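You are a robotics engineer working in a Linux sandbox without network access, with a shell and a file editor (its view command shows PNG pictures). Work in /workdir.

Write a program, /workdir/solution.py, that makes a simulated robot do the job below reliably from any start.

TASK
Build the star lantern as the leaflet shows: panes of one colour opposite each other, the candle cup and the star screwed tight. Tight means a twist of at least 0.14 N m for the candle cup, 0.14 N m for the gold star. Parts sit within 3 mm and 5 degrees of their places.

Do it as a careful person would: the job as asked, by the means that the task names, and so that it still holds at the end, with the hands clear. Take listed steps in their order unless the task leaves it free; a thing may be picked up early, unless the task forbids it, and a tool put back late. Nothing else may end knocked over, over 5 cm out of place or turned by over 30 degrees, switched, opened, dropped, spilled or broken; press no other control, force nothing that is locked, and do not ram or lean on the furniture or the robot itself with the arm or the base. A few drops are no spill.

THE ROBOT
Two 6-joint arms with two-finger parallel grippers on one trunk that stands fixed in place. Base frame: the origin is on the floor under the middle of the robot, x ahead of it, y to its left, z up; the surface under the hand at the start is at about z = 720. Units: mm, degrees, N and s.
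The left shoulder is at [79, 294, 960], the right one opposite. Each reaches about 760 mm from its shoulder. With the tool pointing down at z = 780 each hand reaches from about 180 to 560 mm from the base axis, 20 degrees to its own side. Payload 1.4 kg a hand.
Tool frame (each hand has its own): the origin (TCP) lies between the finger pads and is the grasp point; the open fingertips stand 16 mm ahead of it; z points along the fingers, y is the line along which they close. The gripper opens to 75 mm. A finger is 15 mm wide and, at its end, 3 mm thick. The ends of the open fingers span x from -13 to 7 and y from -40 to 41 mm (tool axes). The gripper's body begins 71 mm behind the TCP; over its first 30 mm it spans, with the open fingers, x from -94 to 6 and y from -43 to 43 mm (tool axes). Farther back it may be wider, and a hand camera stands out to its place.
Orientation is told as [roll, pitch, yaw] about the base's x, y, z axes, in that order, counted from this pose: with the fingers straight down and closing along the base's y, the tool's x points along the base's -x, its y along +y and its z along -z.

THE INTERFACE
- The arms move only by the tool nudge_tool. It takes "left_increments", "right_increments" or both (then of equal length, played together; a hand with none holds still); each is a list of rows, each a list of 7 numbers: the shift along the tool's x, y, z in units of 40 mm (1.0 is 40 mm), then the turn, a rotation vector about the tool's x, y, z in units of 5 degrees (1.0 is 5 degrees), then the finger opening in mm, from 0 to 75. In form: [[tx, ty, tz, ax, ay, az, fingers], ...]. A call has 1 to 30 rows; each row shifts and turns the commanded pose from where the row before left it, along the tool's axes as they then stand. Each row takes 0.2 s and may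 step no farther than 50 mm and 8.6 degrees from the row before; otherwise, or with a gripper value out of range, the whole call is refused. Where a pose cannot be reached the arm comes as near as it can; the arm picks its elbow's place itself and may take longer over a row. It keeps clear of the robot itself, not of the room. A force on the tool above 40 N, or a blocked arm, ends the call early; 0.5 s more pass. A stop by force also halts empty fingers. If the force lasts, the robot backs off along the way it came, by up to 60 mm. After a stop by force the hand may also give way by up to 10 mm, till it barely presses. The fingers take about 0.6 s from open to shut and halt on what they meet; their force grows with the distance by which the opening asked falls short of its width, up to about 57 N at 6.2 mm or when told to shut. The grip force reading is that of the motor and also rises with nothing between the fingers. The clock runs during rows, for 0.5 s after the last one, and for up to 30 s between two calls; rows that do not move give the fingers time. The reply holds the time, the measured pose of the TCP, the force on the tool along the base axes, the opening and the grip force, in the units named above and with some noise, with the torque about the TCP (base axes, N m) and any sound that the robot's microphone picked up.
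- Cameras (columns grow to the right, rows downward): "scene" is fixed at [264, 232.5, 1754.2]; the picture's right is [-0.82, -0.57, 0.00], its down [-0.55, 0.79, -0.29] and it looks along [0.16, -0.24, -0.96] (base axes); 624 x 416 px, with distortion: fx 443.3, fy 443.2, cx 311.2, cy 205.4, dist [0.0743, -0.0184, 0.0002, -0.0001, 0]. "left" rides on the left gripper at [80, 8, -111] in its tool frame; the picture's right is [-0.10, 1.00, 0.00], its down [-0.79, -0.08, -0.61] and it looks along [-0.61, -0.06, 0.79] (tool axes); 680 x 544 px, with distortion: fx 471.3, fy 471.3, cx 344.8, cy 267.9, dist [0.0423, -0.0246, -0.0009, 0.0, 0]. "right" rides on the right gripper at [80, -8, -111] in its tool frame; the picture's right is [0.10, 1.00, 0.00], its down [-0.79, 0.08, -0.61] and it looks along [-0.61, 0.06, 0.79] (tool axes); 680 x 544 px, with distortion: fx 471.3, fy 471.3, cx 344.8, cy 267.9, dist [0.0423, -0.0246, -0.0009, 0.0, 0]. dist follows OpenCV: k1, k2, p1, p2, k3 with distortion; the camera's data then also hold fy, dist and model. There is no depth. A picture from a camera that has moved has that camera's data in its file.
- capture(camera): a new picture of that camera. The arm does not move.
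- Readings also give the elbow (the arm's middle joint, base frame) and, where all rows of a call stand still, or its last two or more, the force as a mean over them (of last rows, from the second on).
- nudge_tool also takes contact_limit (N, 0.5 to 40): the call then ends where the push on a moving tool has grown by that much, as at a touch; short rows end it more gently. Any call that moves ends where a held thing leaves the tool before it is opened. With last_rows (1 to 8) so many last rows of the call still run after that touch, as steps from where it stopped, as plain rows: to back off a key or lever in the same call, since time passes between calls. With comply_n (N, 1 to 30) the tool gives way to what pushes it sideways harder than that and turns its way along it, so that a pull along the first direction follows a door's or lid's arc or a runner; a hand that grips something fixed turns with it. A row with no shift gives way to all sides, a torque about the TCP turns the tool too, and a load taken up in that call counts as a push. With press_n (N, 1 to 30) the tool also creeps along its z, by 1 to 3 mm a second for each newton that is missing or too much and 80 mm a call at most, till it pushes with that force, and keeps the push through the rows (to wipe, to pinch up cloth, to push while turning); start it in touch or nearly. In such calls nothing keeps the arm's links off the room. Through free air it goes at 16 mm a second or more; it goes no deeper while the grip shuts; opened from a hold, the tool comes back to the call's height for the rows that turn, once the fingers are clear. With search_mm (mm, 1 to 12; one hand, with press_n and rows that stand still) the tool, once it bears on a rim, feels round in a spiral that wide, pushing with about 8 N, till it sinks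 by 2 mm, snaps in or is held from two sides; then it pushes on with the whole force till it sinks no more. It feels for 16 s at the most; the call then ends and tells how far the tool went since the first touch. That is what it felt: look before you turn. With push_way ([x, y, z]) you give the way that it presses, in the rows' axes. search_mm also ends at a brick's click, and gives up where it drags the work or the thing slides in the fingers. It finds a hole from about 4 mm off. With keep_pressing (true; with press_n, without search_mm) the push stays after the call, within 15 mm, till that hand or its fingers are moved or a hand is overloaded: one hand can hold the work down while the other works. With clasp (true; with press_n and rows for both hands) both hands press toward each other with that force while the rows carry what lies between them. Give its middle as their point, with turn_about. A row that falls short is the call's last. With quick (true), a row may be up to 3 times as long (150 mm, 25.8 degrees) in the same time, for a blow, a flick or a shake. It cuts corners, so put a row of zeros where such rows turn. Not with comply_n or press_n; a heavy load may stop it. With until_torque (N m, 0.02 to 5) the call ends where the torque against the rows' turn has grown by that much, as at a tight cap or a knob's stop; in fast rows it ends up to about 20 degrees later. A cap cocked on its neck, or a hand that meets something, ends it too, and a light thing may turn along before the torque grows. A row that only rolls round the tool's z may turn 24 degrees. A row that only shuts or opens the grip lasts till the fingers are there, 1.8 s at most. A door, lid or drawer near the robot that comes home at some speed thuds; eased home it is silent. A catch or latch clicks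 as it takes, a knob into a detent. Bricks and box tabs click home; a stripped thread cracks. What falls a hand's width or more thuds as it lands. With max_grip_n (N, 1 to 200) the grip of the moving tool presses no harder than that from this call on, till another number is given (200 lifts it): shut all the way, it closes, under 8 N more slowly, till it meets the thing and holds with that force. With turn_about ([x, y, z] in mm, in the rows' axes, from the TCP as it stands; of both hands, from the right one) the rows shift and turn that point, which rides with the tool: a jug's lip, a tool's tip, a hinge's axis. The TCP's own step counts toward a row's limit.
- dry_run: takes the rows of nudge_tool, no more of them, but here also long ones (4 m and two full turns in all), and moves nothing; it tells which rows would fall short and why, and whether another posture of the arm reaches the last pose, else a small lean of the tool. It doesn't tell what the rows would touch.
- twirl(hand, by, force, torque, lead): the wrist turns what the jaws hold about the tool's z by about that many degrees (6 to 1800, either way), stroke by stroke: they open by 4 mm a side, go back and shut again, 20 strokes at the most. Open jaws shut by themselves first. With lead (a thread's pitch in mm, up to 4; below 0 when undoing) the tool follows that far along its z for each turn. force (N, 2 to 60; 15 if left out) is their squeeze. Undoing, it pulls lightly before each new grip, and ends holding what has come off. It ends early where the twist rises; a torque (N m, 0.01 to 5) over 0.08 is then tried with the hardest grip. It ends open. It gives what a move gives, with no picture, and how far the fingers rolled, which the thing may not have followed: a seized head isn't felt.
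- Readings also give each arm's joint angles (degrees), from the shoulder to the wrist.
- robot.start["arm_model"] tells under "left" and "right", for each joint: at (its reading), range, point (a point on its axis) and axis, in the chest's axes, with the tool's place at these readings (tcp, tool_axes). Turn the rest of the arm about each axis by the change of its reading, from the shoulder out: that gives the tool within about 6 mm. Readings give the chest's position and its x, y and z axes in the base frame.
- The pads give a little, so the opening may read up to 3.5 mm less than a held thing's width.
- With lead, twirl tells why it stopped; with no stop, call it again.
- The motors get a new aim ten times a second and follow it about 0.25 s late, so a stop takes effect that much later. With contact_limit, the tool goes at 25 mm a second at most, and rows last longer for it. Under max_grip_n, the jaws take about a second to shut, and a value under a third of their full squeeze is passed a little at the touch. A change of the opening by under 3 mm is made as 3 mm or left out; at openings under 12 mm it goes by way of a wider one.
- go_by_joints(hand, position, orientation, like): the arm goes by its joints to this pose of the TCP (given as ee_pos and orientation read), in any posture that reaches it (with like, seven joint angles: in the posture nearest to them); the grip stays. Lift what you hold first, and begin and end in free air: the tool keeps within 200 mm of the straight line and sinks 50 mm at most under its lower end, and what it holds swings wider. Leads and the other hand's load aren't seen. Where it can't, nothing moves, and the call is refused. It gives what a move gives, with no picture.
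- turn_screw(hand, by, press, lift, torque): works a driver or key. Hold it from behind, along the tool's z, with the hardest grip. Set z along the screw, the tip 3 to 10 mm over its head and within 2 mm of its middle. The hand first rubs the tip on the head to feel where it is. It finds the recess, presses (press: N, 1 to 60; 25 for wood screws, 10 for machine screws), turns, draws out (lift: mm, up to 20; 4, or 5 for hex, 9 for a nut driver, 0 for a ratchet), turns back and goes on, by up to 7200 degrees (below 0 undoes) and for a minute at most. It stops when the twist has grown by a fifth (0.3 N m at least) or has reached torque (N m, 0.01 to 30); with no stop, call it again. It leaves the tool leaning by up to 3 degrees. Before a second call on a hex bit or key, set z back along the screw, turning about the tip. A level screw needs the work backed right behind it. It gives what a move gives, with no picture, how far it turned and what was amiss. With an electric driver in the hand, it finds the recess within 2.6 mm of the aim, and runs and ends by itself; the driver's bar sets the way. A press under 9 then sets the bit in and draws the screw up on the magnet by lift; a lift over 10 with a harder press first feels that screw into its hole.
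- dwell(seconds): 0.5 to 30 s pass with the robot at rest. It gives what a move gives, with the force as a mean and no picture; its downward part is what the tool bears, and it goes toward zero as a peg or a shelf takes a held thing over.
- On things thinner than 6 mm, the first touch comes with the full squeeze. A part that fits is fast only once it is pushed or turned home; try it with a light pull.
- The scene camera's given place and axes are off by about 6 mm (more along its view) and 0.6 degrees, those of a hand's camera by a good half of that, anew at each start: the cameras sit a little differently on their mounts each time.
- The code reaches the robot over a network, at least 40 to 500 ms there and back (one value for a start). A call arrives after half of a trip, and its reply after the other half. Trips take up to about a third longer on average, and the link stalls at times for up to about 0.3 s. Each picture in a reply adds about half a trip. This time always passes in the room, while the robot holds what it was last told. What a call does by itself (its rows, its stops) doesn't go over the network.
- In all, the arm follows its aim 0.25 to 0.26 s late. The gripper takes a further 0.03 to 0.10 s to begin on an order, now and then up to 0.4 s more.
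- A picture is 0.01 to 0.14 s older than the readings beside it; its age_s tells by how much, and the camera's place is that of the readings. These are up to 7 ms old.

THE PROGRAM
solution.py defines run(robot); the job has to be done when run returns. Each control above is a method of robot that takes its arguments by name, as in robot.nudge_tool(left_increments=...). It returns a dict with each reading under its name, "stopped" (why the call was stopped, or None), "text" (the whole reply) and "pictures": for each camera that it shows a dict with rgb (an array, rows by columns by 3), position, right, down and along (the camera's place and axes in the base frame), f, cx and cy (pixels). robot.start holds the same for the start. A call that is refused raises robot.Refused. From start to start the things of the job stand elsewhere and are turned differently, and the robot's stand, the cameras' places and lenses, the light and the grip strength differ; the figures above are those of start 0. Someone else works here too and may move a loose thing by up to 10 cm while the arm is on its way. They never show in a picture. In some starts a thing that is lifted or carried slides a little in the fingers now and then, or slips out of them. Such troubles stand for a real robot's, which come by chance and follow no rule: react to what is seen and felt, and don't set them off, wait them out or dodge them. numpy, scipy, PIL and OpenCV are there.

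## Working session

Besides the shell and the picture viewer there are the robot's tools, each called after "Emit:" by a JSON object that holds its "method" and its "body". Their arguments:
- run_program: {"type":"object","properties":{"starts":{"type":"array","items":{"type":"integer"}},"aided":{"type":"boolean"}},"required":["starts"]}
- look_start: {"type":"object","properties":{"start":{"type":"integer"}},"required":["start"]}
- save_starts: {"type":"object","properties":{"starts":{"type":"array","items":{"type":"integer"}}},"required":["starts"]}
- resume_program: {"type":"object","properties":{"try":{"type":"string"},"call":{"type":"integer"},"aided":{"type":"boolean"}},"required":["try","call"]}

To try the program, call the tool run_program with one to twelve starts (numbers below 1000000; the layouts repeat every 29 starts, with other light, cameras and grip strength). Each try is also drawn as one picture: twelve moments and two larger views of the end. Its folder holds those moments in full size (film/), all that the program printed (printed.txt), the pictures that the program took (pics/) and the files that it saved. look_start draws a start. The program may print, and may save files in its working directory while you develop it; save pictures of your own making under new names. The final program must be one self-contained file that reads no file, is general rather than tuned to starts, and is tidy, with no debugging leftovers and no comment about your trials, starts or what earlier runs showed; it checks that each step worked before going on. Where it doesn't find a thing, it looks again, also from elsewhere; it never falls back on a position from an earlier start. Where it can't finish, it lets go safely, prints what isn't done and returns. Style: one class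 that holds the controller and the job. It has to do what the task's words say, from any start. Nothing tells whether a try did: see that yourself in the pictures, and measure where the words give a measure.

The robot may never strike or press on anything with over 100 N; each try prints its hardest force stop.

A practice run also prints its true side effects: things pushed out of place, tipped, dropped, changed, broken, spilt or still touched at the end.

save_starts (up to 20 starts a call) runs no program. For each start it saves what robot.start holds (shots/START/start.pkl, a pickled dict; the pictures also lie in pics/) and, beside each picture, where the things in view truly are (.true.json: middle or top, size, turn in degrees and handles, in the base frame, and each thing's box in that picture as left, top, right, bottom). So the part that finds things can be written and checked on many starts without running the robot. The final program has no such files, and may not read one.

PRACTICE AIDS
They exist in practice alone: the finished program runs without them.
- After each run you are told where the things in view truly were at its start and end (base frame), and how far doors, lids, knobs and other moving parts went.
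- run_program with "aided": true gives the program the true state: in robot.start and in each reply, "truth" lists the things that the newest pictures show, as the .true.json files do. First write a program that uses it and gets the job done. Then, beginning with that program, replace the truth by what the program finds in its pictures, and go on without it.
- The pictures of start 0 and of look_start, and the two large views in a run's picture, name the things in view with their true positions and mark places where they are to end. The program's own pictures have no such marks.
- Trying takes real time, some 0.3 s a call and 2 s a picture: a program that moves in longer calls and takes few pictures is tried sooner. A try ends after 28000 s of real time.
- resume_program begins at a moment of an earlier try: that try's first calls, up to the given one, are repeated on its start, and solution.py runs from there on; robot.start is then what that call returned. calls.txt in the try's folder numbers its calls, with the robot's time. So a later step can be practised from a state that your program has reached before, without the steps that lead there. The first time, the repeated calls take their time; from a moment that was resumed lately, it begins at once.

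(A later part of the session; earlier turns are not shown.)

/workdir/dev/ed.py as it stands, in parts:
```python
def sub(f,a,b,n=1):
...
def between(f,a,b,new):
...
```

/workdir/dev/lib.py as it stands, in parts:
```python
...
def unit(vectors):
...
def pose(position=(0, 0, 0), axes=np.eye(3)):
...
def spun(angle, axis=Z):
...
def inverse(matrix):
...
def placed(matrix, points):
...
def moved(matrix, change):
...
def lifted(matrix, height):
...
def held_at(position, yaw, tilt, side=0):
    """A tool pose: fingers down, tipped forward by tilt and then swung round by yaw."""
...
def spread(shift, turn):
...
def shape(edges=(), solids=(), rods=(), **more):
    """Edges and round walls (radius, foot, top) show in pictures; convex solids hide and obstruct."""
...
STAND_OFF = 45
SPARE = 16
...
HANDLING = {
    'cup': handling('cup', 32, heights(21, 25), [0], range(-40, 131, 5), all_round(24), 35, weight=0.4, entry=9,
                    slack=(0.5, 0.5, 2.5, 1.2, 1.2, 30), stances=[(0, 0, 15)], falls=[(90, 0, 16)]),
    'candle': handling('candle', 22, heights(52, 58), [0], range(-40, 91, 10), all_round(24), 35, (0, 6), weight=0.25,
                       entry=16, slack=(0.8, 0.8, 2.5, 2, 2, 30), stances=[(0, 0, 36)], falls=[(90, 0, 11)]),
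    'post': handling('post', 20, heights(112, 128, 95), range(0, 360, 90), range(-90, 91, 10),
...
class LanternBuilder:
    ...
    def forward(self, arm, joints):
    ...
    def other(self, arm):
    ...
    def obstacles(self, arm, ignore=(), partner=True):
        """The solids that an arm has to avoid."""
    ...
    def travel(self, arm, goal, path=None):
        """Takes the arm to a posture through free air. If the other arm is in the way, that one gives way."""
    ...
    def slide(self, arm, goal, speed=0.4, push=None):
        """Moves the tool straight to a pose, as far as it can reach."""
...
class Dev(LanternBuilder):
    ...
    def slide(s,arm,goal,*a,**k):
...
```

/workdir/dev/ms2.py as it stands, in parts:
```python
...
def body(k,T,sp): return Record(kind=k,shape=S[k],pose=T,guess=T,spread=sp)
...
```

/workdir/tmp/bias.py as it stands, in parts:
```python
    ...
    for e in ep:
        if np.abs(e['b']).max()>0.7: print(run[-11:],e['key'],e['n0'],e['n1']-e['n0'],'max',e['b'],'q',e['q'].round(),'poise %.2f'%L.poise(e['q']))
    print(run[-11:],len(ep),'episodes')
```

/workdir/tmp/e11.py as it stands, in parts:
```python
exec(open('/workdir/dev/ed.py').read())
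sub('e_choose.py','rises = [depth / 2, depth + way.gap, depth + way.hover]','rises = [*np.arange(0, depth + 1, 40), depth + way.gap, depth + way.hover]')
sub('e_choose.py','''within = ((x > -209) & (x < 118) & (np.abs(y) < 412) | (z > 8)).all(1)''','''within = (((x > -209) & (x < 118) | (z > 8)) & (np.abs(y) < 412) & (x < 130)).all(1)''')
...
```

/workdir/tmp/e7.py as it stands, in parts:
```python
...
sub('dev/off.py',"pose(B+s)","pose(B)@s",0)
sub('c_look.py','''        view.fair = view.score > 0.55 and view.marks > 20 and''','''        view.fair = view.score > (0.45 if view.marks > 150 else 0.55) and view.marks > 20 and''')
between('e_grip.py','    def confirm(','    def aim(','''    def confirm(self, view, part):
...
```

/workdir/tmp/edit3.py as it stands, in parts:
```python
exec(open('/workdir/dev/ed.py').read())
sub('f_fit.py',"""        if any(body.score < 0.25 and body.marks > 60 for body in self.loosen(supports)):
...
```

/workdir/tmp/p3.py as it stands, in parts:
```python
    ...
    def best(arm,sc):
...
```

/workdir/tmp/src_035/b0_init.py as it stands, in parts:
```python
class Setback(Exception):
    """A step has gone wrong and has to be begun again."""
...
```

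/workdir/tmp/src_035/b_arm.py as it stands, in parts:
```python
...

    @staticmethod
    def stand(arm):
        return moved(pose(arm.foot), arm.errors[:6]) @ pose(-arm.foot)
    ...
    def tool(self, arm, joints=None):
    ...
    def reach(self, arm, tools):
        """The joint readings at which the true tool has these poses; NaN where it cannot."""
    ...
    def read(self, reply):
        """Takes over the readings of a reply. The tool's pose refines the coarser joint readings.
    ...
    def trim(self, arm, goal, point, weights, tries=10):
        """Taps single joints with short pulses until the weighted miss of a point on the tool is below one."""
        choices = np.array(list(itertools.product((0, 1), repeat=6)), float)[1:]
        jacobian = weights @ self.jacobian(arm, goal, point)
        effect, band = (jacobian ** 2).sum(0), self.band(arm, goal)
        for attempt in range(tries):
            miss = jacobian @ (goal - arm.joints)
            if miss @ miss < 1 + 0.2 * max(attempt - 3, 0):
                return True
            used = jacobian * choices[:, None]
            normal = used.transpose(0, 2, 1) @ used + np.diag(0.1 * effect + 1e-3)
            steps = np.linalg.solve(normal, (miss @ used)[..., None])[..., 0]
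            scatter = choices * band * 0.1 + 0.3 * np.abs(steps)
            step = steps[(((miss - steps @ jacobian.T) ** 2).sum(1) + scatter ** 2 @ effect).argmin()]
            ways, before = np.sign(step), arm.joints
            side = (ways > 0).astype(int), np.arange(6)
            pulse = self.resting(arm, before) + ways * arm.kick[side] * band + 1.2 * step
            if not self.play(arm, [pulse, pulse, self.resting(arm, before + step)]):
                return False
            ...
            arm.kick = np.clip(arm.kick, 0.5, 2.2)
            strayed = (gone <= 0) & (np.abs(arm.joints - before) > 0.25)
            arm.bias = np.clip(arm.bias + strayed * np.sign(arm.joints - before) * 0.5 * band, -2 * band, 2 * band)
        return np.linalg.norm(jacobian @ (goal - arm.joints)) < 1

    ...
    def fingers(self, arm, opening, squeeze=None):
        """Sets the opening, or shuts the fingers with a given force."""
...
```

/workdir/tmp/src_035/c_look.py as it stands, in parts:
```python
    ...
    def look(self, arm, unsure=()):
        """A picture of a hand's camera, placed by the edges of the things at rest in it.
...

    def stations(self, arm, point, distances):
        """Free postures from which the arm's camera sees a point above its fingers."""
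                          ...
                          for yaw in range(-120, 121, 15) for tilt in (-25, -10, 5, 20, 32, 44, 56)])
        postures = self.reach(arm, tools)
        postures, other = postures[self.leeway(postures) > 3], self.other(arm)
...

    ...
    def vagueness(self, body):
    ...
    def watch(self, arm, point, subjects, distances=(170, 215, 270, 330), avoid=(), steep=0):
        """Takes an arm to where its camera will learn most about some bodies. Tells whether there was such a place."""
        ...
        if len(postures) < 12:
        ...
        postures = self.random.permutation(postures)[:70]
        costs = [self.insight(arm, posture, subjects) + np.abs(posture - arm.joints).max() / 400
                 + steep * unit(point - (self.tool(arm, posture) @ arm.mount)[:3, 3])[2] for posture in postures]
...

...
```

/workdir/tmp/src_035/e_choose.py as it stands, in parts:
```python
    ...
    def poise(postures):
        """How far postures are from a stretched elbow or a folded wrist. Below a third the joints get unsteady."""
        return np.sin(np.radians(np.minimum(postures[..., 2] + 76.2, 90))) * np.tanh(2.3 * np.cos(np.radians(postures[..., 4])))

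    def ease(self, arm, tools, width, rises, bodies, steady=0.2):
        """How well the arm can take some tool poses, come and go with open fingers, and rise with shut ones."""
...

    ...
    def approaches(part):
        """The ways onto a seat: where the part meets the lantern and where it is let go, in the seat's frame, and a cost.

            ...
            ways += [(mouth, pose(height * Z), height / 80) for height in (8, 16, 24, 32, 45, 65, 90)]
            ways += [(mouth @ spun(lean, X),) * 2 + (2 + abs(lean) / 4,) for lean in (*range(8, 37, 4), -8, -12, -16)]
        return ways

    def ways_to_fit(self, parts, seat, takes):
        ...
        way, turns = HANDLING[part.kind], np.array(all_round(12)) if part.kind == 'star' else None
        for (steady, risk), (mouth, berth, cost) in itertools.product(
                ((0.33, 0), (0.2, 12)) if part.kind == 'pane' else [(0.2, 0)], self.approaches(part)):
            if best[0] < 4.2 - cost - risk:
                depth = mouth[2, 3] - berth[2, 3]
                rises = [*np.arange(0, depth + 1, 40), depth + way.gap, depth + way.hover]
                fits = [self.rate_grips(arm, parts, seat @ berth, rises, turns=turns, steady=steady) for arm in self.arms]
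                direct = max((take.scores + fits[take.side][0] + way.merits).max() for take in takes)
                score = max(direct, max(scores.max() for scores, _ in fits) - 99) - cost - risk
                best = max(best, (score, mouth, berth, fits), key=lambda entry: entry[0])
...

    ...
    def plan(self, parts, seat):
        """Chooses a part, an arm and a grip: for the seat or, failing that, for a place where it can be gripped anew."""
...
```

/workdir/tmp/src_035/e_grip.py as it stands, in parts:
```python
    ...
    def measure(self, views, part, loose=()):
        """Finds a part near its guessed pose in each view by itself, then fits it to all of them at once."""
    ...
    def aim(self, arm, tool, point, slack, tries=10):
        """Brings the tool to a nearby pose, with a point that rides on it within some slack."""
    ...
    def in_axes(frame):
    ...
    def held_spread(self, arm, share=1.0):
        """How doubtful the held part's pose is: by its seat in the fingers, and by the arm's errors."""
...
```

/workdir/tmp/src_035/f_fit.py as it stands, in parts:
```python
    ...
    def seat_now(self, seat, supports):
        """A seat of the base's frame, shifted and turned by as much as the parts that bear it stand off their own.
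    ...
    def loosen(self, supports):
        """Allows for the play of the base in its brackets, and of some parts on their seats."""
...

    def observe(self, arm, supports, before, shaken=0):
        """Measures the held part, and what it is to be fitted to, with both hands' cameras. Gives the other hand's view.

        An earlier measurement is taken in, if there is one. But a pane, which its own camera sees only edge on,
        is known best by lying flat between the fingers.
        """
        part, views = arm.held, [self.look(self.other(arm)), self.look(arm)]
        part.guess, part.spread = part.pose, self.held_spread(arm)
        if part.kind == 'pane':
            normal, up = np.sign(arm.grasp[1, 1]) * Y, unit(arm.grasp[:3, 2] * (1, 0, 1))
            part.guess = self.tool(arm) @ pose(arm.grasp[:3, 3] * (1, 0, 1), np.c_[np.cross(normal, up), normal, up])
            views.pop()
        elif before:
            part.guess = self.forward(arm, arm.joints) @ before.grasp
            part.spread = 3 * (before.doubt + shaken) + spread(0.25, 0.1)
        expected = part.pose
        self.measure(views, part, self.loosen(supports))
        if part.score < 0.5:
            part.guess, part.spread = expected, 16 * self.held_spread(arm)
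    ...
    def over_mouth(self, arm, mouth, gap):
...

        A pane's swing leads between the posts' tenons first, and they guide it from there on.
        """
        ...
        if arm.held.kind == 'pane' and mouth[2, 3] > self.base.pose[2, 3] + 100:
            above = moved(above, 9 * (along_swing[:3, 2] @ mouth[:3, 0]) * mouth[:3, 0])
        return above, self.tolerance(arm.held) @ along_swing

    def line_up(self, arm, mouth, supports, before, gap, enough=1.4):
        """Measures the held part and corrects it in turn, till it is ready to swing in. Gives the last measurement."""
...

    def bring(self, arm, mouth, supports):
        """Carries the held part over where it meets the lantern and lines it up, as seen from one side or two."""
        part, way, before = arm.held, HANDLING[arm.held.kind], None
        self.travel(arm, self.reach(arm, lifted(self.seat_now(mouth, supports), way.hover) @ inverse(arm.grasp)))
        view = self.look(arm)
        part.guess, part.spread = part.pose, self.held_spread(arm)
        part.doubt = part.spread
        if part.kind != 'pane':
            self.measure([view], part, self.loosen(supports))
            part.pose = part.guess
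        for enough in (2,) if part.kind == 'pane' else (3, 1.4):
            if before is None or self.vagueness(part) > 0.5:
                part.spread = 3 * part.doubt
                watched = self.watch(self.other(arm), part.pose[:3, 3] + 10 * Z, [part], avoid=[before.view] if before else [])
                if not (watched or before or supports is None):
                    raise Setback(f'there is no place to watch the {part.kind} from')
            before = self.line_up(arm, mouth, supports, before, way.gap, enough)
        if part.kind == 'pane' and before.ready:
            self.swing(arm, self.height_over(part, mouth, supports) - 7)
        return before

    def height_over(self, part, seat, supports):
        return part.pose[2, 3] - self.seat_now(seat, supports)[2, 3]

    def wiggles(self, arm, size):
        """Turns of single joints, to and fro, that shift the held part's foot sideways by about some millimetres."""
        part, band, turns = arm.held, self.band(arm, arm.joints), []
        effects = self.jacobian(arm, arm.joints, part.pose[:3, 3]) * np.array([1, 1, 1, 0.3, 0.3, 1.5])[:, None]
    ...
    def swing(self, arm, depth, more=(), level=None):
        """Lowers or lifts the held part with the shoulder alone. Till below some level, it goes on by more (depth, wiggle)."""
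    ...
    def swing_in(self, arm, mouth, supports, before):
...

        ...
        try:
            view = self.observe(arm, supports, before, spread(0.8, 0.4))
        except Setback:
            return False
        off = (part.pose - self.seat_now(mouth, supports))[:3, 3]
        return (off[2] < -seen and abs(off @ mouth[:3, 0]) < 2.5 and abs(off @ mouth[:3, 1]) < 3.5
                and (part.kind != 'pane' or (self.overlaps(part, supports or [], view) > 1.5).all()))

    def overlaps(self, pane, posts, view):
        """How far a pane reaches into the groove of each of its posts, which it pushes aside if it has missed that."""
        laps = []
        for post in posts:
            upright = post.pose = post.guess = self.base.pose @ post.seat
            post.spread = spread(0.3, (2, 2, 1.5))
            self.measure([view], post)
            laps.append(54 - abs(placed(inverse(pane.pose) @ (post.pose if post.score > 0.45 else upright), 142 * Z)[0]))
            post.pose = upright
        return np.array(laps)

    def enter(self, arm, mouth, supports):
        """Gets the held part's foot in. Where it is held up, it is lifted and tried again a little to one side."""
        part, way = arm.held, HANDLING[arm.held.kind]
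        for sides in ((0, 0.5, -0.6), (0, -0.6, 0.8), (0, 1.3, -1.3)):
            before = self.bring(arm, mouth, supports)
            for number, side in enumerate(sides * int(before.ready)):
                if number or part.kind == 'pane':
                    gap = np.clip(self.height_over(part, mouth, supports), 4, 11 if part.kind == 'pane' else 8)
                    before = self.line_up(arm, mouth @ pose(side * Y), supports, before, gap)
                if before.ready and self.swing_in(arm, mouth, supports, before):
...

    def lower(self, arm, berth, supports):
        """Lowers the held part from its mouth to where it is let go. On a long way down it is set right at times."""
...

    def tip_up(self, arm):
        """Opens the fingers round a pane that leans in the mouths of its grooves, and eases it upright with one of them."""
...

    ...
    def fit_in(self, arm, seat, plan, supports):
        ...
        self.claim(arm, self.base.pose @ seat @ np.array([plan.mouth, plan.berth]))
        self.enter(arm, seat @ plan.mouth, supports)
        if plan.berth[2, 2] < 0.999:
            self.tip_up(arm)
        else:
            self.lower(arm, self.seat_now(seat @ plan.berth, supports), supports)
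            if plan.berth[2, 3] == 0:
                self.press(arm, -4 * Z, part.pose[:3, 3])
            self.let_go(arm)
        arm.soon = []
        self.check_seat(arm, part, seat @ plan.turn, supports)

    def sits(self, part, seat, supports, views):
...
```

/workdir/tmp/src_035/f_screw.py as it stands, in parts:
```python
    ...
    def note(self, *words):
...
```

```bash
cd /workdir; for r in 26 33 39 55 67 38; do echo == $r; grep -E "PLAN pane|LAPS|IN True|left its|LETGO|SEAT pane|STEP (8|9|1[012]) " runs/035_start$r/log.txt | awk '/STEP 8/{p=1} /STEP 12/{p=0} p' | sed -E 's/ +/ /g; s/\[ /[/g; s/ F \[.*//; s/ [0-9]+s\]/]/; s/grip \[[^]]*\]//; s/cpu.*//' | grep -B3 "left its" | cut -c1-90 | head -24; done
```

```text
== 26
[747] PLAN pane right 3.83  tilt 55 berth h16 lean0 
[833] off IN True [-2.34 -1.13 -7.86 -0.39 0.95 -0.33]
[843] LAPS [0.01 -6.79] [0.28, 0.72]
[847] REPORT Setback: the pane has left its grooves
--
[918] PLAN pane right 3.81  tilt 45 berth h0 lean0 
[990] off IN True [-2.75 -0.68 -10.14 -0.55 1.11 0.49]
[1006] LAPS [-5.37 3.06] [0.16, 0.21]
[1010] REPORT Setback: the pane has left its grooves
[1013] PLAN pane right 3.77  tilt 45 berth h0 lean0 
[1044] off IN True [-2.37 -0.33 -9.38 -0.57 0.88 0.19]
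[1063] REPORT Setback: the pane has left its grooves
--
[1135] PLAN pane right 3.9  tilt 50 berth h0 lean0 
[1178] off IN True [-2.56 -0.62 -9.72 -0.2 0.88 0. ]
[1193] LAPS [-5.69 -9.36] [0.2, 0.61]
[1197] REPORT Setback: the pane has left its grooves
[1200] PLAN pane right 3.65  tilt 50 berth h8 lean0 
[1217] off IN True [-2.46 -0.05 -8.17 0.02 0.61 -0.13]
[1228] LAPS [-5.55 -8.04] [0.21, 0.63]
[1232] REPORT Setback: the pane has left its grooves
--
[1275] PLAN pane right 4.62  tilt 45 berth h0 lean0 
[1320] off IN True [-3.2 -0.54 -11.31 0.18 1.24 -0.2 ]
== 33
[751] PLAN pane right 3.15  tilt 70 berth h24 lean0 
[888] off IN True [-2.57 1.54 -11.47 0.72 1.71 0.35]
[899] LAPS [5.71 -5.45] [0.21, 0.75]
[903] REPORT Setback: the pane has left its grooves
--
[1060] STEP 11 the right green pane 
[1060] PLAN pane right 3.74  tilt 45 berth h0 lean0 
[1179] off IN True [-1.72 -0.69 -10.07 -0.62 0.92 0.35]
[1196] REPORT Setback: the pane has left its grooves
[1199] PLAN pane right 3.69  tilt 45 berth h0 lean0 
[1416] off IN True [-2.53 -1.49 -11.28 -0.63 0.93 -0.02]
[1429] LAPS [-7.43 -6.36] [0.18, 0.67]
[1433] REPORT Setback: the pane has left its grooves
--
[1483] PLAN pane right 4.08  tilt 45 berth h0 lean0 
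[1538] off IN True [-1.63 -0.54 -6.65 0.02 0.78 -0.2 ]
[1550] LAPS [-5.96 5.53] [0.2, 0.77]
[1554] REPORT Setback: the pane has left its grooves
[1557] PLAN pane right 3.22  tilt 45 berth h0 lean0 
[1632] off IN True [-3.28 -1.19 -8.03 -0.24 1.23 0.28]
[1651] LAPS [-6.73 5.38] [0.21, 0.76]
[1655] REPORT Setback: the pane has left its grooves
--
[1713] PLAN pane right 4.32  tilt 45 berth h0 lean0 
== 39
[968] PLAN pane right 4.0  tilt 60 berth h32 lean0 
[994] off IN True [-2.73 -0.25 -9.5 -0.42 1.23 -0. ]
[1008] LAPS [-2. 3.51] [0.26, 0.73]
[1012] REPORT Setback: the pane has left its grooves
--
[1051] LAPS [4.32 2.58] [0.19, 0.76]
[1051] off IN True [-1.81 -0.8 -5.57 0.26 0.66 0.01]
[1063] LAPS [-4.23 3.41] [0.17, 0.78]
[1067] REPORT Setback: the pane has left its grooves
== 55
[756] STEP 11 the right green pane 
[756] PLAN pane right 3.81  tilt 45 berth h0 lean0 
[834] off IN True [-1.83 -0.28 -8. -0.38 0.75 0.06]
[853] REPORT Setback: the pane has left its grooves
== 67
[826] PLAN pane right 3.81  tilt 45 berth h0 lean0 
[854] LAPS [4.56 1.65] [0.51, 0.71]
[854] off IN True [-1.87 0.46 -4.88 -0.53 0.92 0.13]
[870] REPORT Setback: the pane has left its grooves
[872] PLAN pane right 3.75  tilt 45 berth h0 lean0 
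[888] off IN True [-1.51 -0.87 -8.58 -0.72 0.85 -0.12]
[901] LAPS [-6.24 -7.44] [0.16, 0.55]
[905] REPORT Setback: the pane has left its grooves
== 38
[820] LAPS [2.72 5.56] [0.73, 0.84]
[820] off IN True [-0.68 -1.36 -4.76 -0.19 0.26 0.39]
[838] LAPS [-10.32 5.44] [0.05, 0.28]
[842] REPORT Setback: the pane has left its grooves
```

```bash
cd /workdir; cat dev/ed.py; grep -n "bias" src/*.py | cut -c1-170; cat src/f_screw.py; cat dev/ghost.py
```

```text
def sub(f,a,b,n=1):
    p='/workdir/src/'+f if '/' not in f else '/workdir/'+f
    s=open(p).read();assert a in s,(f,a);open(p,'w').write(s.replace(a,b) if n==0 else s.replace(a,b,n))
def between(f,a,b,new):
    p='/workdir/src/'+f if '/' not in f else '/workdir/'+f
    s=open(p).read();i=s.index(a);j=s.index(b,i+1) if b else len(s);open(p,'w').write(s[:i]+new+s[j:])
src/b0_init.py:26:                      wear=np.ones(6), bias=np.zeros(6), kick=np.tile([1.4, 1.15, 1.15, 1.1, 1.2, 1.15], (2, 1)))
src/b_arm.py:86:        aim = joints - SAG * self.loads(arm, joints) - arm.bias
src/b_arm.py:174:            arm.bias = np.clip(arm.bias + strayed * np.sign(arm.joints - before) * 0.5 * band, -2 * band, 2 * band)
src/e_grip.py:169:        part, arm.held, arm.bias = arm.held, None, np.zeros(6)
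src/f_fit.py:215:        pane, tool, arm.held, arm.bias = arm.held, lifted(self.tool(arm), -3), None, np.zeros(6)

    # ---------------------------------------------------------------- screwing

    def way_to_turn(self, part):
        """The arm, the grip and the headings that give the longest stroke round a part."""
        yaws, ways = np.arange(180, -180, -10), []
        for arm, (number, (height, tilt)) in itertools.product(self.arms, enumerate(THREADED[part.kind].grips)):
            tools = np.array([held_at(part.pose[:3, 3] + height * Z, yaw, tilt) for yaw in yaws])
            scores = self.ease(arm, tools, HANDLING[part.kind].width, [-4], self.obstacles(arm, [part], partner=False))
            for count in range(3, 12):
                runs = sliding_window_view(scores, count).min(1)
                ways.append((runs.max() + 0.25 * count - 0.1 * number, arm, held_at(height * Z, 0, tilt),
                             yaws[runs.argmax()], yaws[runs.argmax() + count - 1]))
        score, *way = max(ways, key=lambda entry: entry[0])
        if score == -np.inf:
            raise Setback(f'no arm can turn the {part.kind}')
        return way

    def gap_under(self, arm, part, supports):
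        """Measures how far a threaded part still stands above its seat. If it is not seen there, it is looked for."""
        views, seat = [self.look(each, [part]) for each in self.arms], part.seat
        part.guess, part.spread = part.pose, spread((0.6, 0.6, 1), (0.5, 0.5, 25 if part.kind == 'star' else 0.1))
        self.measure(views, part, self.loosen(supports))
        if part.score < 0.4:
            self.check_again(arm, part, supports)
            raise Setback(f'the {part.kind} is hard to see on its stud')
        part.gap = part.pose[2, 3] - self.seat_now(seat, supports)[2, 3]
        return part.gap

    def arc(self, arm, part, grip, start, end):
        """The joint path on which a grip goes round a part from one heading to another."""
        postures = self.reach(arm, np.array([pose(part.pose[:3, 3]) @ spun(yaw) @ grip for yaw in np.linspace(start, end, 24)]))
        return np.r_[[arm.joints], postures[1:][np.isfinite(postures[1:]).all(1)]]

    def stroke(self, arm, part, grip, headings, limits):
        """Grips a part and turns it from heading to heading, until the twist twice passes its limit. Gives the twists."""
        tool, twists = pose(part.pose[:3, 3]) @ spun(headings[0]) @ grip, []
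        self.aim(arm, tool, tool[:3, 3], np.diag([0.5, 0.7, 0.5, 0.5, 0.5, 0.5]) @ self.in_axes(tool), 5)
        self.fingers(arm, 0, TURNING_SQUEEZE)
        heading, over = headings[0], 0
        for goal, limit in zip(headings[1:], limits):
            goal = heading - 4 if over else goal
            self.follow(arm, self.arc(arm, part, grip, heading, goal), 0.7, False,
                        (-THREADED[part.kind].push * Z, part.pose[:3, 3]))
            heading = goal
            twists.append(self.reply[arm.name + '_wrist_torque'][2])
            self.note('chunk', heading, twists[-1], limit, difference(self.tool(arm), pose(part.pose[:3, 3]) @ spun(goal) @ grip), self.reply[arm.name + '_wrist_force'])
            over = over + 1 if twists[-1] > limit else 0
            if over == 2:
                break
        self.relax(arm)
        self.fingers(arm, HANDLING[part.kind].width + SPARE)
        self.play(arm, [arm.aimed] * 2)
        part.pose = part.pose @ spun(heading - headings[0])
        self.follow(arm, self.arc(arm, part, grip, heading, headings[0]), learn=False)
        return np.array(twists), over == 2

    def screw(self, part, supports):
        """Turns a part down its thread. Near the end it goes in short steps, until it resists with well over the twist asked.

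        The first stroke tells what the arm's own friction adds to the twist that is read.
        """
        arm, grip, first, last = self.way_to_turn(part)
        width, steps = HANDLING[part.kind].width, np.linspace(first, last, (first - last) // 13 + 2)
        arm.soon = self.arc(arm, part, grip, first, last)[1::7]
        self.come_up(arm, pose(part.pose[:3, 3]) @ spun(first) @ grip, width)
        self.watch(self.other(arm), part.pose[:3, 3], [part])
        gap = self.gap_under(arm, part, supports)
        self.fingers(arm, width + SPARE)
        limits = self.stroke(arm, part, grip, steps, np.inf + steps)[0] + TIGHT
        for number, turned in enumerate(range(first - last, 2500, first - last)):
            gap = self.gap_under(arm, part, supports) if gap < 2.4 or number % 3 == 0 else gap - 1.25 * (first - last) / 360
            self.note('gap', turned, gap)
            near = gap < 1.4 or turned + first - last > 1000
            if self.stroke(arm, part, grip, steps if near else (first, last), limits if near else [np.inf])[1] and gap < 1.2:
                self.slide(arm, self.tool(arm) @ pose(-STAND_OFF * Z))
                arm.soon = []
                return
        raise Setback(f'the {part.kind} does not get tight')

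    def note(self, *words):
        pass
# kinematic dry run of the whole job with perfect vision: ghost.py start[:seed] ...
exec(open('/workdir/dev/off.py').read())
import sys,traceback
class Ghost(LanternBuilder):
    def anchor(s,arm): arm.aimed=arm.joints
    def play(s,arm,aims,**k):
        arm.width=arm.opening if arm.opening else s.wid
        s.reply={arm.name+'_wrist_torque':[0,0,s.tw],arm.name+'_wrist_force':0};return True
    def follow(s,arm,path,*a,**k):
        path=np.array(path);fine=np.concatenate([np.linspace(a,b,3) for a,b in zip(path,path[1:])])
        who=[f.name for f in traceback.extract_stack()[-4:-1]]
        bodies=s.obstacles(arm,[s.cur] if s.cur is not None else []);g=s.gaps(arm,fine,bodies)
        names=[getattr(b,'kind','arm/env') for b in bodies for _ in b.shape.solids]+['trunk']
        if g.min()<-0.5: s.notes.append(f'TOUCH {s.step} {arm.name[0]} {names[g.min(0).argmin()]} {g.min():.1f} at {g.min(1).argmin()}/{len(g)} {"/".join(who)}')
        arm.joints=arm.aimed=path[-1];s.carry_along(arm);s.moves+=1
        if 'stroke' in who and k.get('learn',True): s.turned+=1;s.tw=max(s.turned-20,0)*0.3;s.reply[arm.name+'_wrist_torque'][2]=s.tw
        return True
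    def route(s,arm,goal,margin=16):
        r=super().route(arm,goal,margin)
        if r is None and margin<10:
            bodies=s.obstacles(arm);g=s.gaps(arm,np.array([arm.joints,goal]),bodies,load=s.load_of(arm))
            names=[getattr(b,'kind','arm/env') for b in bodies for _ in b.shape.solids]+['trunk']
            s.notes.append(f'NOROUTE {[f.name for f in traceback.extract_stack()[-5:-2]]} {[(names[r.argmin()],round(r.min(),1)) for r in g]} held {bool(arm.held)} over {s.over_table(s.tool(arm,np.array([arm.joints,goal]))[:,:3,3])} q {arm.joints.round()} {goal.round()}')
        return r
    def trim(s,arm,goal,*a): arm.joints=goal;s.carry_along(arm);return True
    def swing(s,arm,depth,*a): s.slide(arm,lifted(s.tool(arm),-depth))
    def overlaps(s,*a): return np.array([4,4])
    def swing_in(s,arm,mouth,sup,b): s.swing(arm,arm.held.pose[2,3]-s.seat_now(mouth,sup)[2,3]+(3 if mouth[2,2]<0.999 else 5));return True
    def look(s,arm,unsure=()):
        v=Record(pose=s.tool(arm)@arm.mount,sure=True,fair=True,**arm.lens);s.screen(arm,v);return v
    def measure(s,views,part,loose=()):
        part.pose=part.guess
        for b in [part,*loose]: b.score,b.marks,b.hits,b.doubt=0.8,100,80,spread(0.1,0.1)
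    def see_grasp(s,arm): s.carry_along(arm)
    def take(s,arm,part,grip): s.wid=HANDLING[part.kind].width;s.cur=part;s.notes.append(arm.name[0]);super().take(arm,part,grip)
    def screw(s,part,sup): s.turned=0;s.tw=0;s.cur=part;s.wid=HANDLING[part.kind].width;super().screw(part,sup)
    def gap_under(s,arm,part,sup): return 1
    def report(s,w): s.notes.append(f'[{s.step}: {w}]')
    def watch(s,arm,*a,**k):
        r=super().watch(arm,*a,**k)
        if not r: s.notes.append(f'NOWATCH {s.step}')
        return r
for a in sys.argv[1:]:
    n,seed=(list(map(int,a.split(':')))+[0])[:2];t=time.process_time()
    L=fake(n);L.__class__=Ghost;L.notes=[];L.moves=0;L.tw=0;L.cur=None;L.random=np.random.default_rng(seed);rg=np.random.default_rng(seed+n)
    L.robot.Refused=EOFError
    for arm in L.arms:
        arm.errors=rg.normal(size=30)*ARM_DOUBT*0.7*(seed>0)*(np.arange(30)<24);arm.doubt=arm.doubt/25;arm.aimed=arm.joints
    for k,(name,step) in enumerate(L.steps()[1:]):
        L.step=k
        try:
            if not L.persist(step): L.notes.append('FAILED '+name);break
        except Exception: L.notes.append(traceback.format_exc()[-700:]);break
    out=[]
    for x in L.notes:
        if not out or out[-1]!=x or len(x)==1: out.append(x)
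    print(a,'%.0fs'%(time.process_time()-t),L.moves,' '.join(out),flush=True)
```

```bash
cd /workdir; sed -i 's/max()>0.7/max()>0.1 and e["key"][1]!="pane"/; s/^    print(run\[-11:\],len(ep).*//' tmp/bias.py; python tmp/bias.py | cut -c1-150
cat > tmp/ed1.py <<'E'
exec(open('/workdir/dev/ed.py').read())
sub('b0_init.py'," bias=np.zeros(6),","")
sub('b_arm.py'," - arm.bias","")
between('b_arm.py',"            strayed = (gone","        return np.linalg.norm(jacobian @ (goal","")
sub('e_grip.py',"part, arm.held, arm.bias = arm.held, None, np.zeros(6)","part, arm.held = arm.held, None")
sub('f_fit.py',"pane, tool, arm.held, arm.bias = arm.held, lifted(self.tool(arm), -3), None, np.zeros(6)","pane, tool, arm.held = arm.held, lifted(self.tool(arm), -3), None")
between('f_screw.py',"            self.note('chunk'","            over = over + 1","")
sub('f_screw.py',"            self.note('gap', turned, gap)\n","")
between('f_screw.py',"\n    def note(",None,"")

# steadier postures for panes
between('e_choose.py',"    def ease(","    @staticmethod\n    def approaches",'''    def ease(self, arm, tools, width, rises, bodies, fussy=False):
        """How well the arm can take some tool poses, come and go with open fingers, and rise with shut ones.

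        For the finest work it is fussy about its poise.
        """
        stages = [tools @ pose(-back * Z) for back in (20, STAND_OFF, 0)] + [lifted(tools, rise) for rise in rises]
        postures = self.reach(arm, np.array(stages))
        leeway, poise = self.leeway(postures).min(0), np.nan_to_num(self.poise(postures[2:-1]).min(0))
        room = np.where((leeway > 1) & (poise > 0.2), 8.0, 0)
        caution = [1 if body.shape.cloud is None else 0.5 for body in bodies for _ in body.shape.solids] + [1]
        for number, stage in enumerate(postures):
            fine = room > 1
            if fine.any():
                gaps = self.gaps(arm, stage[fine], bodies, width + SPARE * (number < 3))
                room[fine] = np.minimum(room[fine], 1 + ((gaps - 1) * caution).min(1))
        unsteady = 13 * (0.7 - poise) if fussy else 4 * (0.45 - poise)
        merit = 0.5 + np.sqrt(room.clip(0) / 8) + 0.5 * np.sqrt(leeway.clip(0, 20) / 20) - unsteady.clip(0)
        return np.where(room > 1, merit, -np.inf)

    def rate_grips(self, arm, parts, places, rises, wanted=slice(None), turns=None, fussy=False):
        """For each grip, how well it suits one of some parts in one or more places, and which alike turn it needs."""
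        way, bodies = HANDLING[parts[0].kind], self.obstacles(arm, parts * (len(parts) == 1), partner=False)
        turns = way.turns if turns is None else turns
        turned = places[..., None, :, :] @ turns
        scores = np.full((*turned.shape[:-2], len(way.grips)), -np.inf)
        scores[..., wanted] = self.ease(arm, turned[..., None, :, :] @ way.grips[wanted], way.width, rises, bodies, fussy)
        scores[turned[..., 2, 2] < -0.9] = -np.inf
        return scores.max(-2), turns[scores.argmax(-2)]

''')
sub('e_choose.py',"(2 + abs(lean) / 4,)","(2.5 + abs(lean) / 6,)")
between('e_choose.py',"        for (steady, risk), (mouth","                depth = mouth","""        for mouth, berth, cost in self.approaches(part):
            if best[0] < 4.2 - cost:
""")
sub('e_choose.py',"turns=turns, steady=steady)","turns=turns, fussy=part.kind == 'pane')")
sub('e_choose.py'," - 99) - cost - risk"," - 99) - cost")
sub('e_choose.py',"Below a third the joints get unsteady.","Below a half the joints get unsteady.")

# views from a given side
between('c_look.py',"    def stations(","        postures = self.reach(arm, tools)",'''    def stations(self, arm, point, distances, rolls):
        """Free postures from which the arm's camera sees a point above its fingers."""
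        sight = arm.mount[:3, :3] @ unit(Z - 0.2 * Y)
        spots = [pose(arm.mount[:3, 3] + distance * sight) @ spun(roll, sight) for distance in distances for roll in rolls]
        headings = np.array([held_at(point, yaw, tilt) for yaw in range(-120, 121, 15) for tilt in (-25, -10, 5, 20, 32, 44, 56)])
        tools = np.concatenate([headings @ inverse(spot) for spot in spots])
''')
between('c_look.py',"    def watch(","        costs = [self.insight",'''    def watch(self, arm, point, subjects, distances=(170, 215, 270, 330), avoid=(), steep=0, heading=None):
        """Takes an arm to where its camera will learn most about some bodies. Tells whether there was such a place.

        If it is to look along some heading, either way, the camera may lie on its side.
        """
        rolls = (0,) if heading is None else (0, 35, -35, 70, -70)
        postures = self.stations(arm, point, distances, rolls)
        if len(postures) < 12:
            postures = np.r_[postures, self.stations(arm, point, (390, 450), rolls)]
        postures = self.random.permutation(postures)
        sights = unit((self.tool(arm, postures) @ arm.mount)[:, :3, 3] - point)
        askew = np.zeros(len(postures)) if heading is None else np.abs(np.cross(unit(sights * (1, 1, 0)), heading)[:, 2])
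        fresh = (sights @ np.reshape([unit(used.pose[:3, 3] - point) for used in avoid], (-1, 3)).T < 0.93).all(1)
        postures = postures[fresh & (askew < askew[fresh].min(initial=1) + 0.33)][:70]
''')

between('f_fit.py',"    def observe(","        expected = part.pose",'''    def observe(self, arm, supports, before, shaken=0):
        """Measures the held part, and what it is to be fitted to, with both hands' cameras. Gives the other hand's view.

        An earlier measurement is taken in, if there is one. A pane's own camera sees too little of it,
        but it is known to lie flat between the fingers.
        """
        part, views = arm.held, [self.look(self.other(arm))]
        if part.kind != 'pane':
            views.append(self.look(arm))
        part.guess, part.spread = part.pose, self.held_spread(arm)
        if before:
            part.guess = self.forward(arm, arm.joints) @ before.grasp
            part.spread = 3 * (before.doubt + shaken) + spread(0.25, 0.1)
        elif part.kind == 'pane':
            normal, up = np.sign(arm.grasp[1, 1]) * Y, unit(arm.grasp[:3, 2] * (1, 0, 1))
            part.guess = self.tool(arm) @ pose(arm.grasp[:3, 3] * (1, 0, 1), np.c_[np.cross(normal, up), normal, up])
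            part.spread = part.spread + spread(1.5, 0.15)
''')
sub('f_fit.py',"A pane's swing leads between the posts' tenons first, and they guide it from there on.","From high up, a pane's swing has to lead between the posts' tenons first.")
sub('f_fit.py',"above = moved(above, 9 * (along","above = moved(above, (11 if gap > 14 else -1) * (along")
between('f_fit.py',"    def bring(","    def height_over",'''    def bring(self, arm, mouth, supports):
        """Carries the held part over where it meets the lantern and lines it up, as seen from one side or two.

        A pane is watched face on and then edge on.
        """
        part, way, before = arm.held, HANDLING[arm.held.kind], None
        place, pane = self.seat_now(mouth, supports), part.kind == 'pane'
        self.travel(arm, self.reach(arm, lifted(place, way.hover) @ inverse(arm.grasp)))
        view = self.look(arm)
        part.guess, part.spread = part.pose, self.held_spread(arm)
        part.doubt = part.spread
        if not pane:
            self.measure([view], part, self.loosen(supports))
            part.pose = part.guess
        for enough, heading in ((3, np.cross(Z, place[:3, 0])), (1.4, place[:3, 0])):
            if before is None or pane or self.vagueness(part) > 0.5:
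                part.spread = 3 * part.doubt
                watched = self.watch(self.other(arm), part.pose[:3, 3] + 10 * Z, [part],
                                     avoid=[before.view] if before else [], heading=heading if pane else None)
                if not (watched or before or supports is None):
                    raise Setback(f'there is no place to watch the {part.kind} from')
            before = self.line_up(arm, mouth, supports, before, way.gap, enough)
        if pane and before.ready:
            self.swing(arm, self.height_over(part, mouth, supports) - 7)
        return before

''')
between('f_fit.py',"        try:\n            view = self.observe(arm, supports, before, spread(0.8","    def enter(",'''        try:
            self.observe(arm, supports, before, spread(0.8, 0.4))
        except Setback:
            return False
        off = (part.pose - self.seat_now(mouth, supports))[:3, 3]
        return off[2] < -seen and abs(off @ mouth[:3, 0]) < 3 and abs(off @ mouth[:3, 1]) < 3.5

    def in_grooves(self, arm, posts):
        """Whether the held pane reaches into the grooves of both its posts. It pushes aside a post whose groove it has missed."""
        pane, watcher, laps = arm.held, self.other(arm), []
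        across, leaning = unit(np.cross(Z, pane.pose[:3, 0])), pane.pose[2, 2] < 0.995
        doubt = spread(0.3, 0.4 + 1.6 * np.abs(across))
        for post in posts:
            post.spread = doubt
        if not self.watch(watcher, placed(self.base.pose, 135 * Z) + (pane.pose - self.base.pose)[:3, 3] * (1, 1, 0), posts,
                          heading=across):
            return True
        view = self.observe(arm, posts, None) if leaning else self.look(watcher, posts)
        for post in posts:
            upright = post.pose = post.guess = self.base.pose @ post.seat
            post.spread = doubt
            self.measure([view], post)
            laps.append(54 - abs(placed(inverse(pane.pose) @ (post.pose if post.score > 0.45 else upright), 142 * Z)[0]))
            post.pose = upright
        return min(laps) > 1 if leaning else sum(laps) > 4

''')
between('f_fit.py',"    def lower(","    def tip_up",'''    def lower(self, arm, berth):
        """Lowers the held part from its mouth to where it is let go, setting it right at times. Tells whether it got there."""
        part, goal = arm.held, berth @ inverse(arm.grasp)
        height, weights = part.pose[2, 3] - berth[2, 3], np.diag([1, 0.8, 0.15, 1, 1, 0.8]) @ self.in_axes(berth)
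        for rise in [*np.arange(height - 18, 12, -28), 0]:
            self.slide(arm, lifted(goal, rise))
            arrived = part.pose[2, 3] - berth[2, 3] < rise + 9
            if rise == 0 or not arrived:
                return arrived
            self.aim(arm, lifted(goal, rise), part.pose[:3, 3], weights, 3)

''')
between('f_fit.py',"        self.enter(arm, seat @ plan.mouth, supports)","            if plan.berth[2, 3] == 0:",'''        self.enter(arm, seat @ plan.mouth, supports)
        berth, leaning = self.seat_now(seat @ plan.berth, supports), plan.berth[2, 2] < 0.999
        arrived = leaning or self.lower(arm, berth)
        if part.kind == 'pane' and not (arrived and self.in_grooves(arm, supports)):
            for rise in np.linspace(part.pose[2, 3] - berth[2, 3], (plan.mouth - plan.berth)[2, 3] + 25, 5)[1:]:
                self.slide(arm, lifted(berth @ inverse(arm.grasp), rise))
            raise Setback('the pane has missed its grooves')
        if leaning:
            self.tip_up(arm)
        else:
''')
E
python tmp/ed1.py; sed -n '/def fit_in/,/def sits/p' src/f_fit.py
```

```text
033_start61 ('left', 'post') 98 30 max [ 0.0  0.0  0.6 -0.5  0.0  0.0] q [-21.0  57.0 -42.0 -46.0  10.0  20.0] poise 0.54
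033_start68 ('left', 'post') 127 45 max [0.0 0.0 0.6 0.0 0.0 0.0] q [ -35.0   72.0  -41.0 -110.0   33.0    8.0] poise 0.55
033_start84 ('left', 'post') 219 5 max [0.0 0.0 0.5 0.0 0.0 0.0] q [-43.0  69.0 -47.0 -22.0  -4.0 -44.0] poise 0.47
035_start33 ('right', 'post') 648 28 max [ 0.0  0.0  0.0 -0.4  0.0  0.0] q [ 13.0  51.0 -27.0 -48.0  54.0  64.0] poise 0.66
035_start39 ('right', 'candle') 356 37 max [ 0.0  1.1 -0.7 -0.0  0.0  0.0] q [ 22.0  64.0 -40.0 -68.0 -16.0 -13.0] poise 0.58
035_start39 ('right', 'frame') 1937 56 max [ 0.0  0.0  0.0 -0.7  0.0  0.0] q [ 28.0  55.0 -33.0 -80.0 -24.0 -11.0] poise 0.67
035_start84 ('right', 'post') 590 25 max [ 0.0  0.0  0.0 -0.7  0.0  0.0] q [  31.0   34.0   28.0 -131.0  -28.0  -10.0] poise 0.97
    def fit_in(self, arm, seat, plan, supports):
        """Puts the held part on its seat and lets go."""
        part = arm.held
        self.claim(arm, self.base.pose @ seat @ np.array([plan.mouth, plan.berth]))
        self.enter(arm, seat @ plan.mouth, supports)
        berth, leaning = self.seat_now(seat @ plan.berth, supports), plan.berth[2, 2] < 0.999
        arrived = leaning or self.lower(arm, berth)
        if part.kind == 'pane' and not (arrived and self.in_grooves(arm, supports)):
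            for rise in np.linspace(part.pose[2, 3] - berth[2, 3], (plan.mouth - plan.berth)[2, 3] + 25, 5)[1:]:
                self.slide(arm, lifted(berth @ inverse(arm.grasp), rise))
            raise Setback('the pane has missed its grooves')
        if leaning:
            self.tip_up(arm)
        else:
            if plan.berth[2, 3] == 0:
                self.press(arm, -4 * Z, part.pose[:3, 3])
            self.let_go(arm)
        arm.soon = []
        self.check_seat(arm, part, seat @ plan.turn, supports)

    def sits(self, part, seat, supports, views):
```

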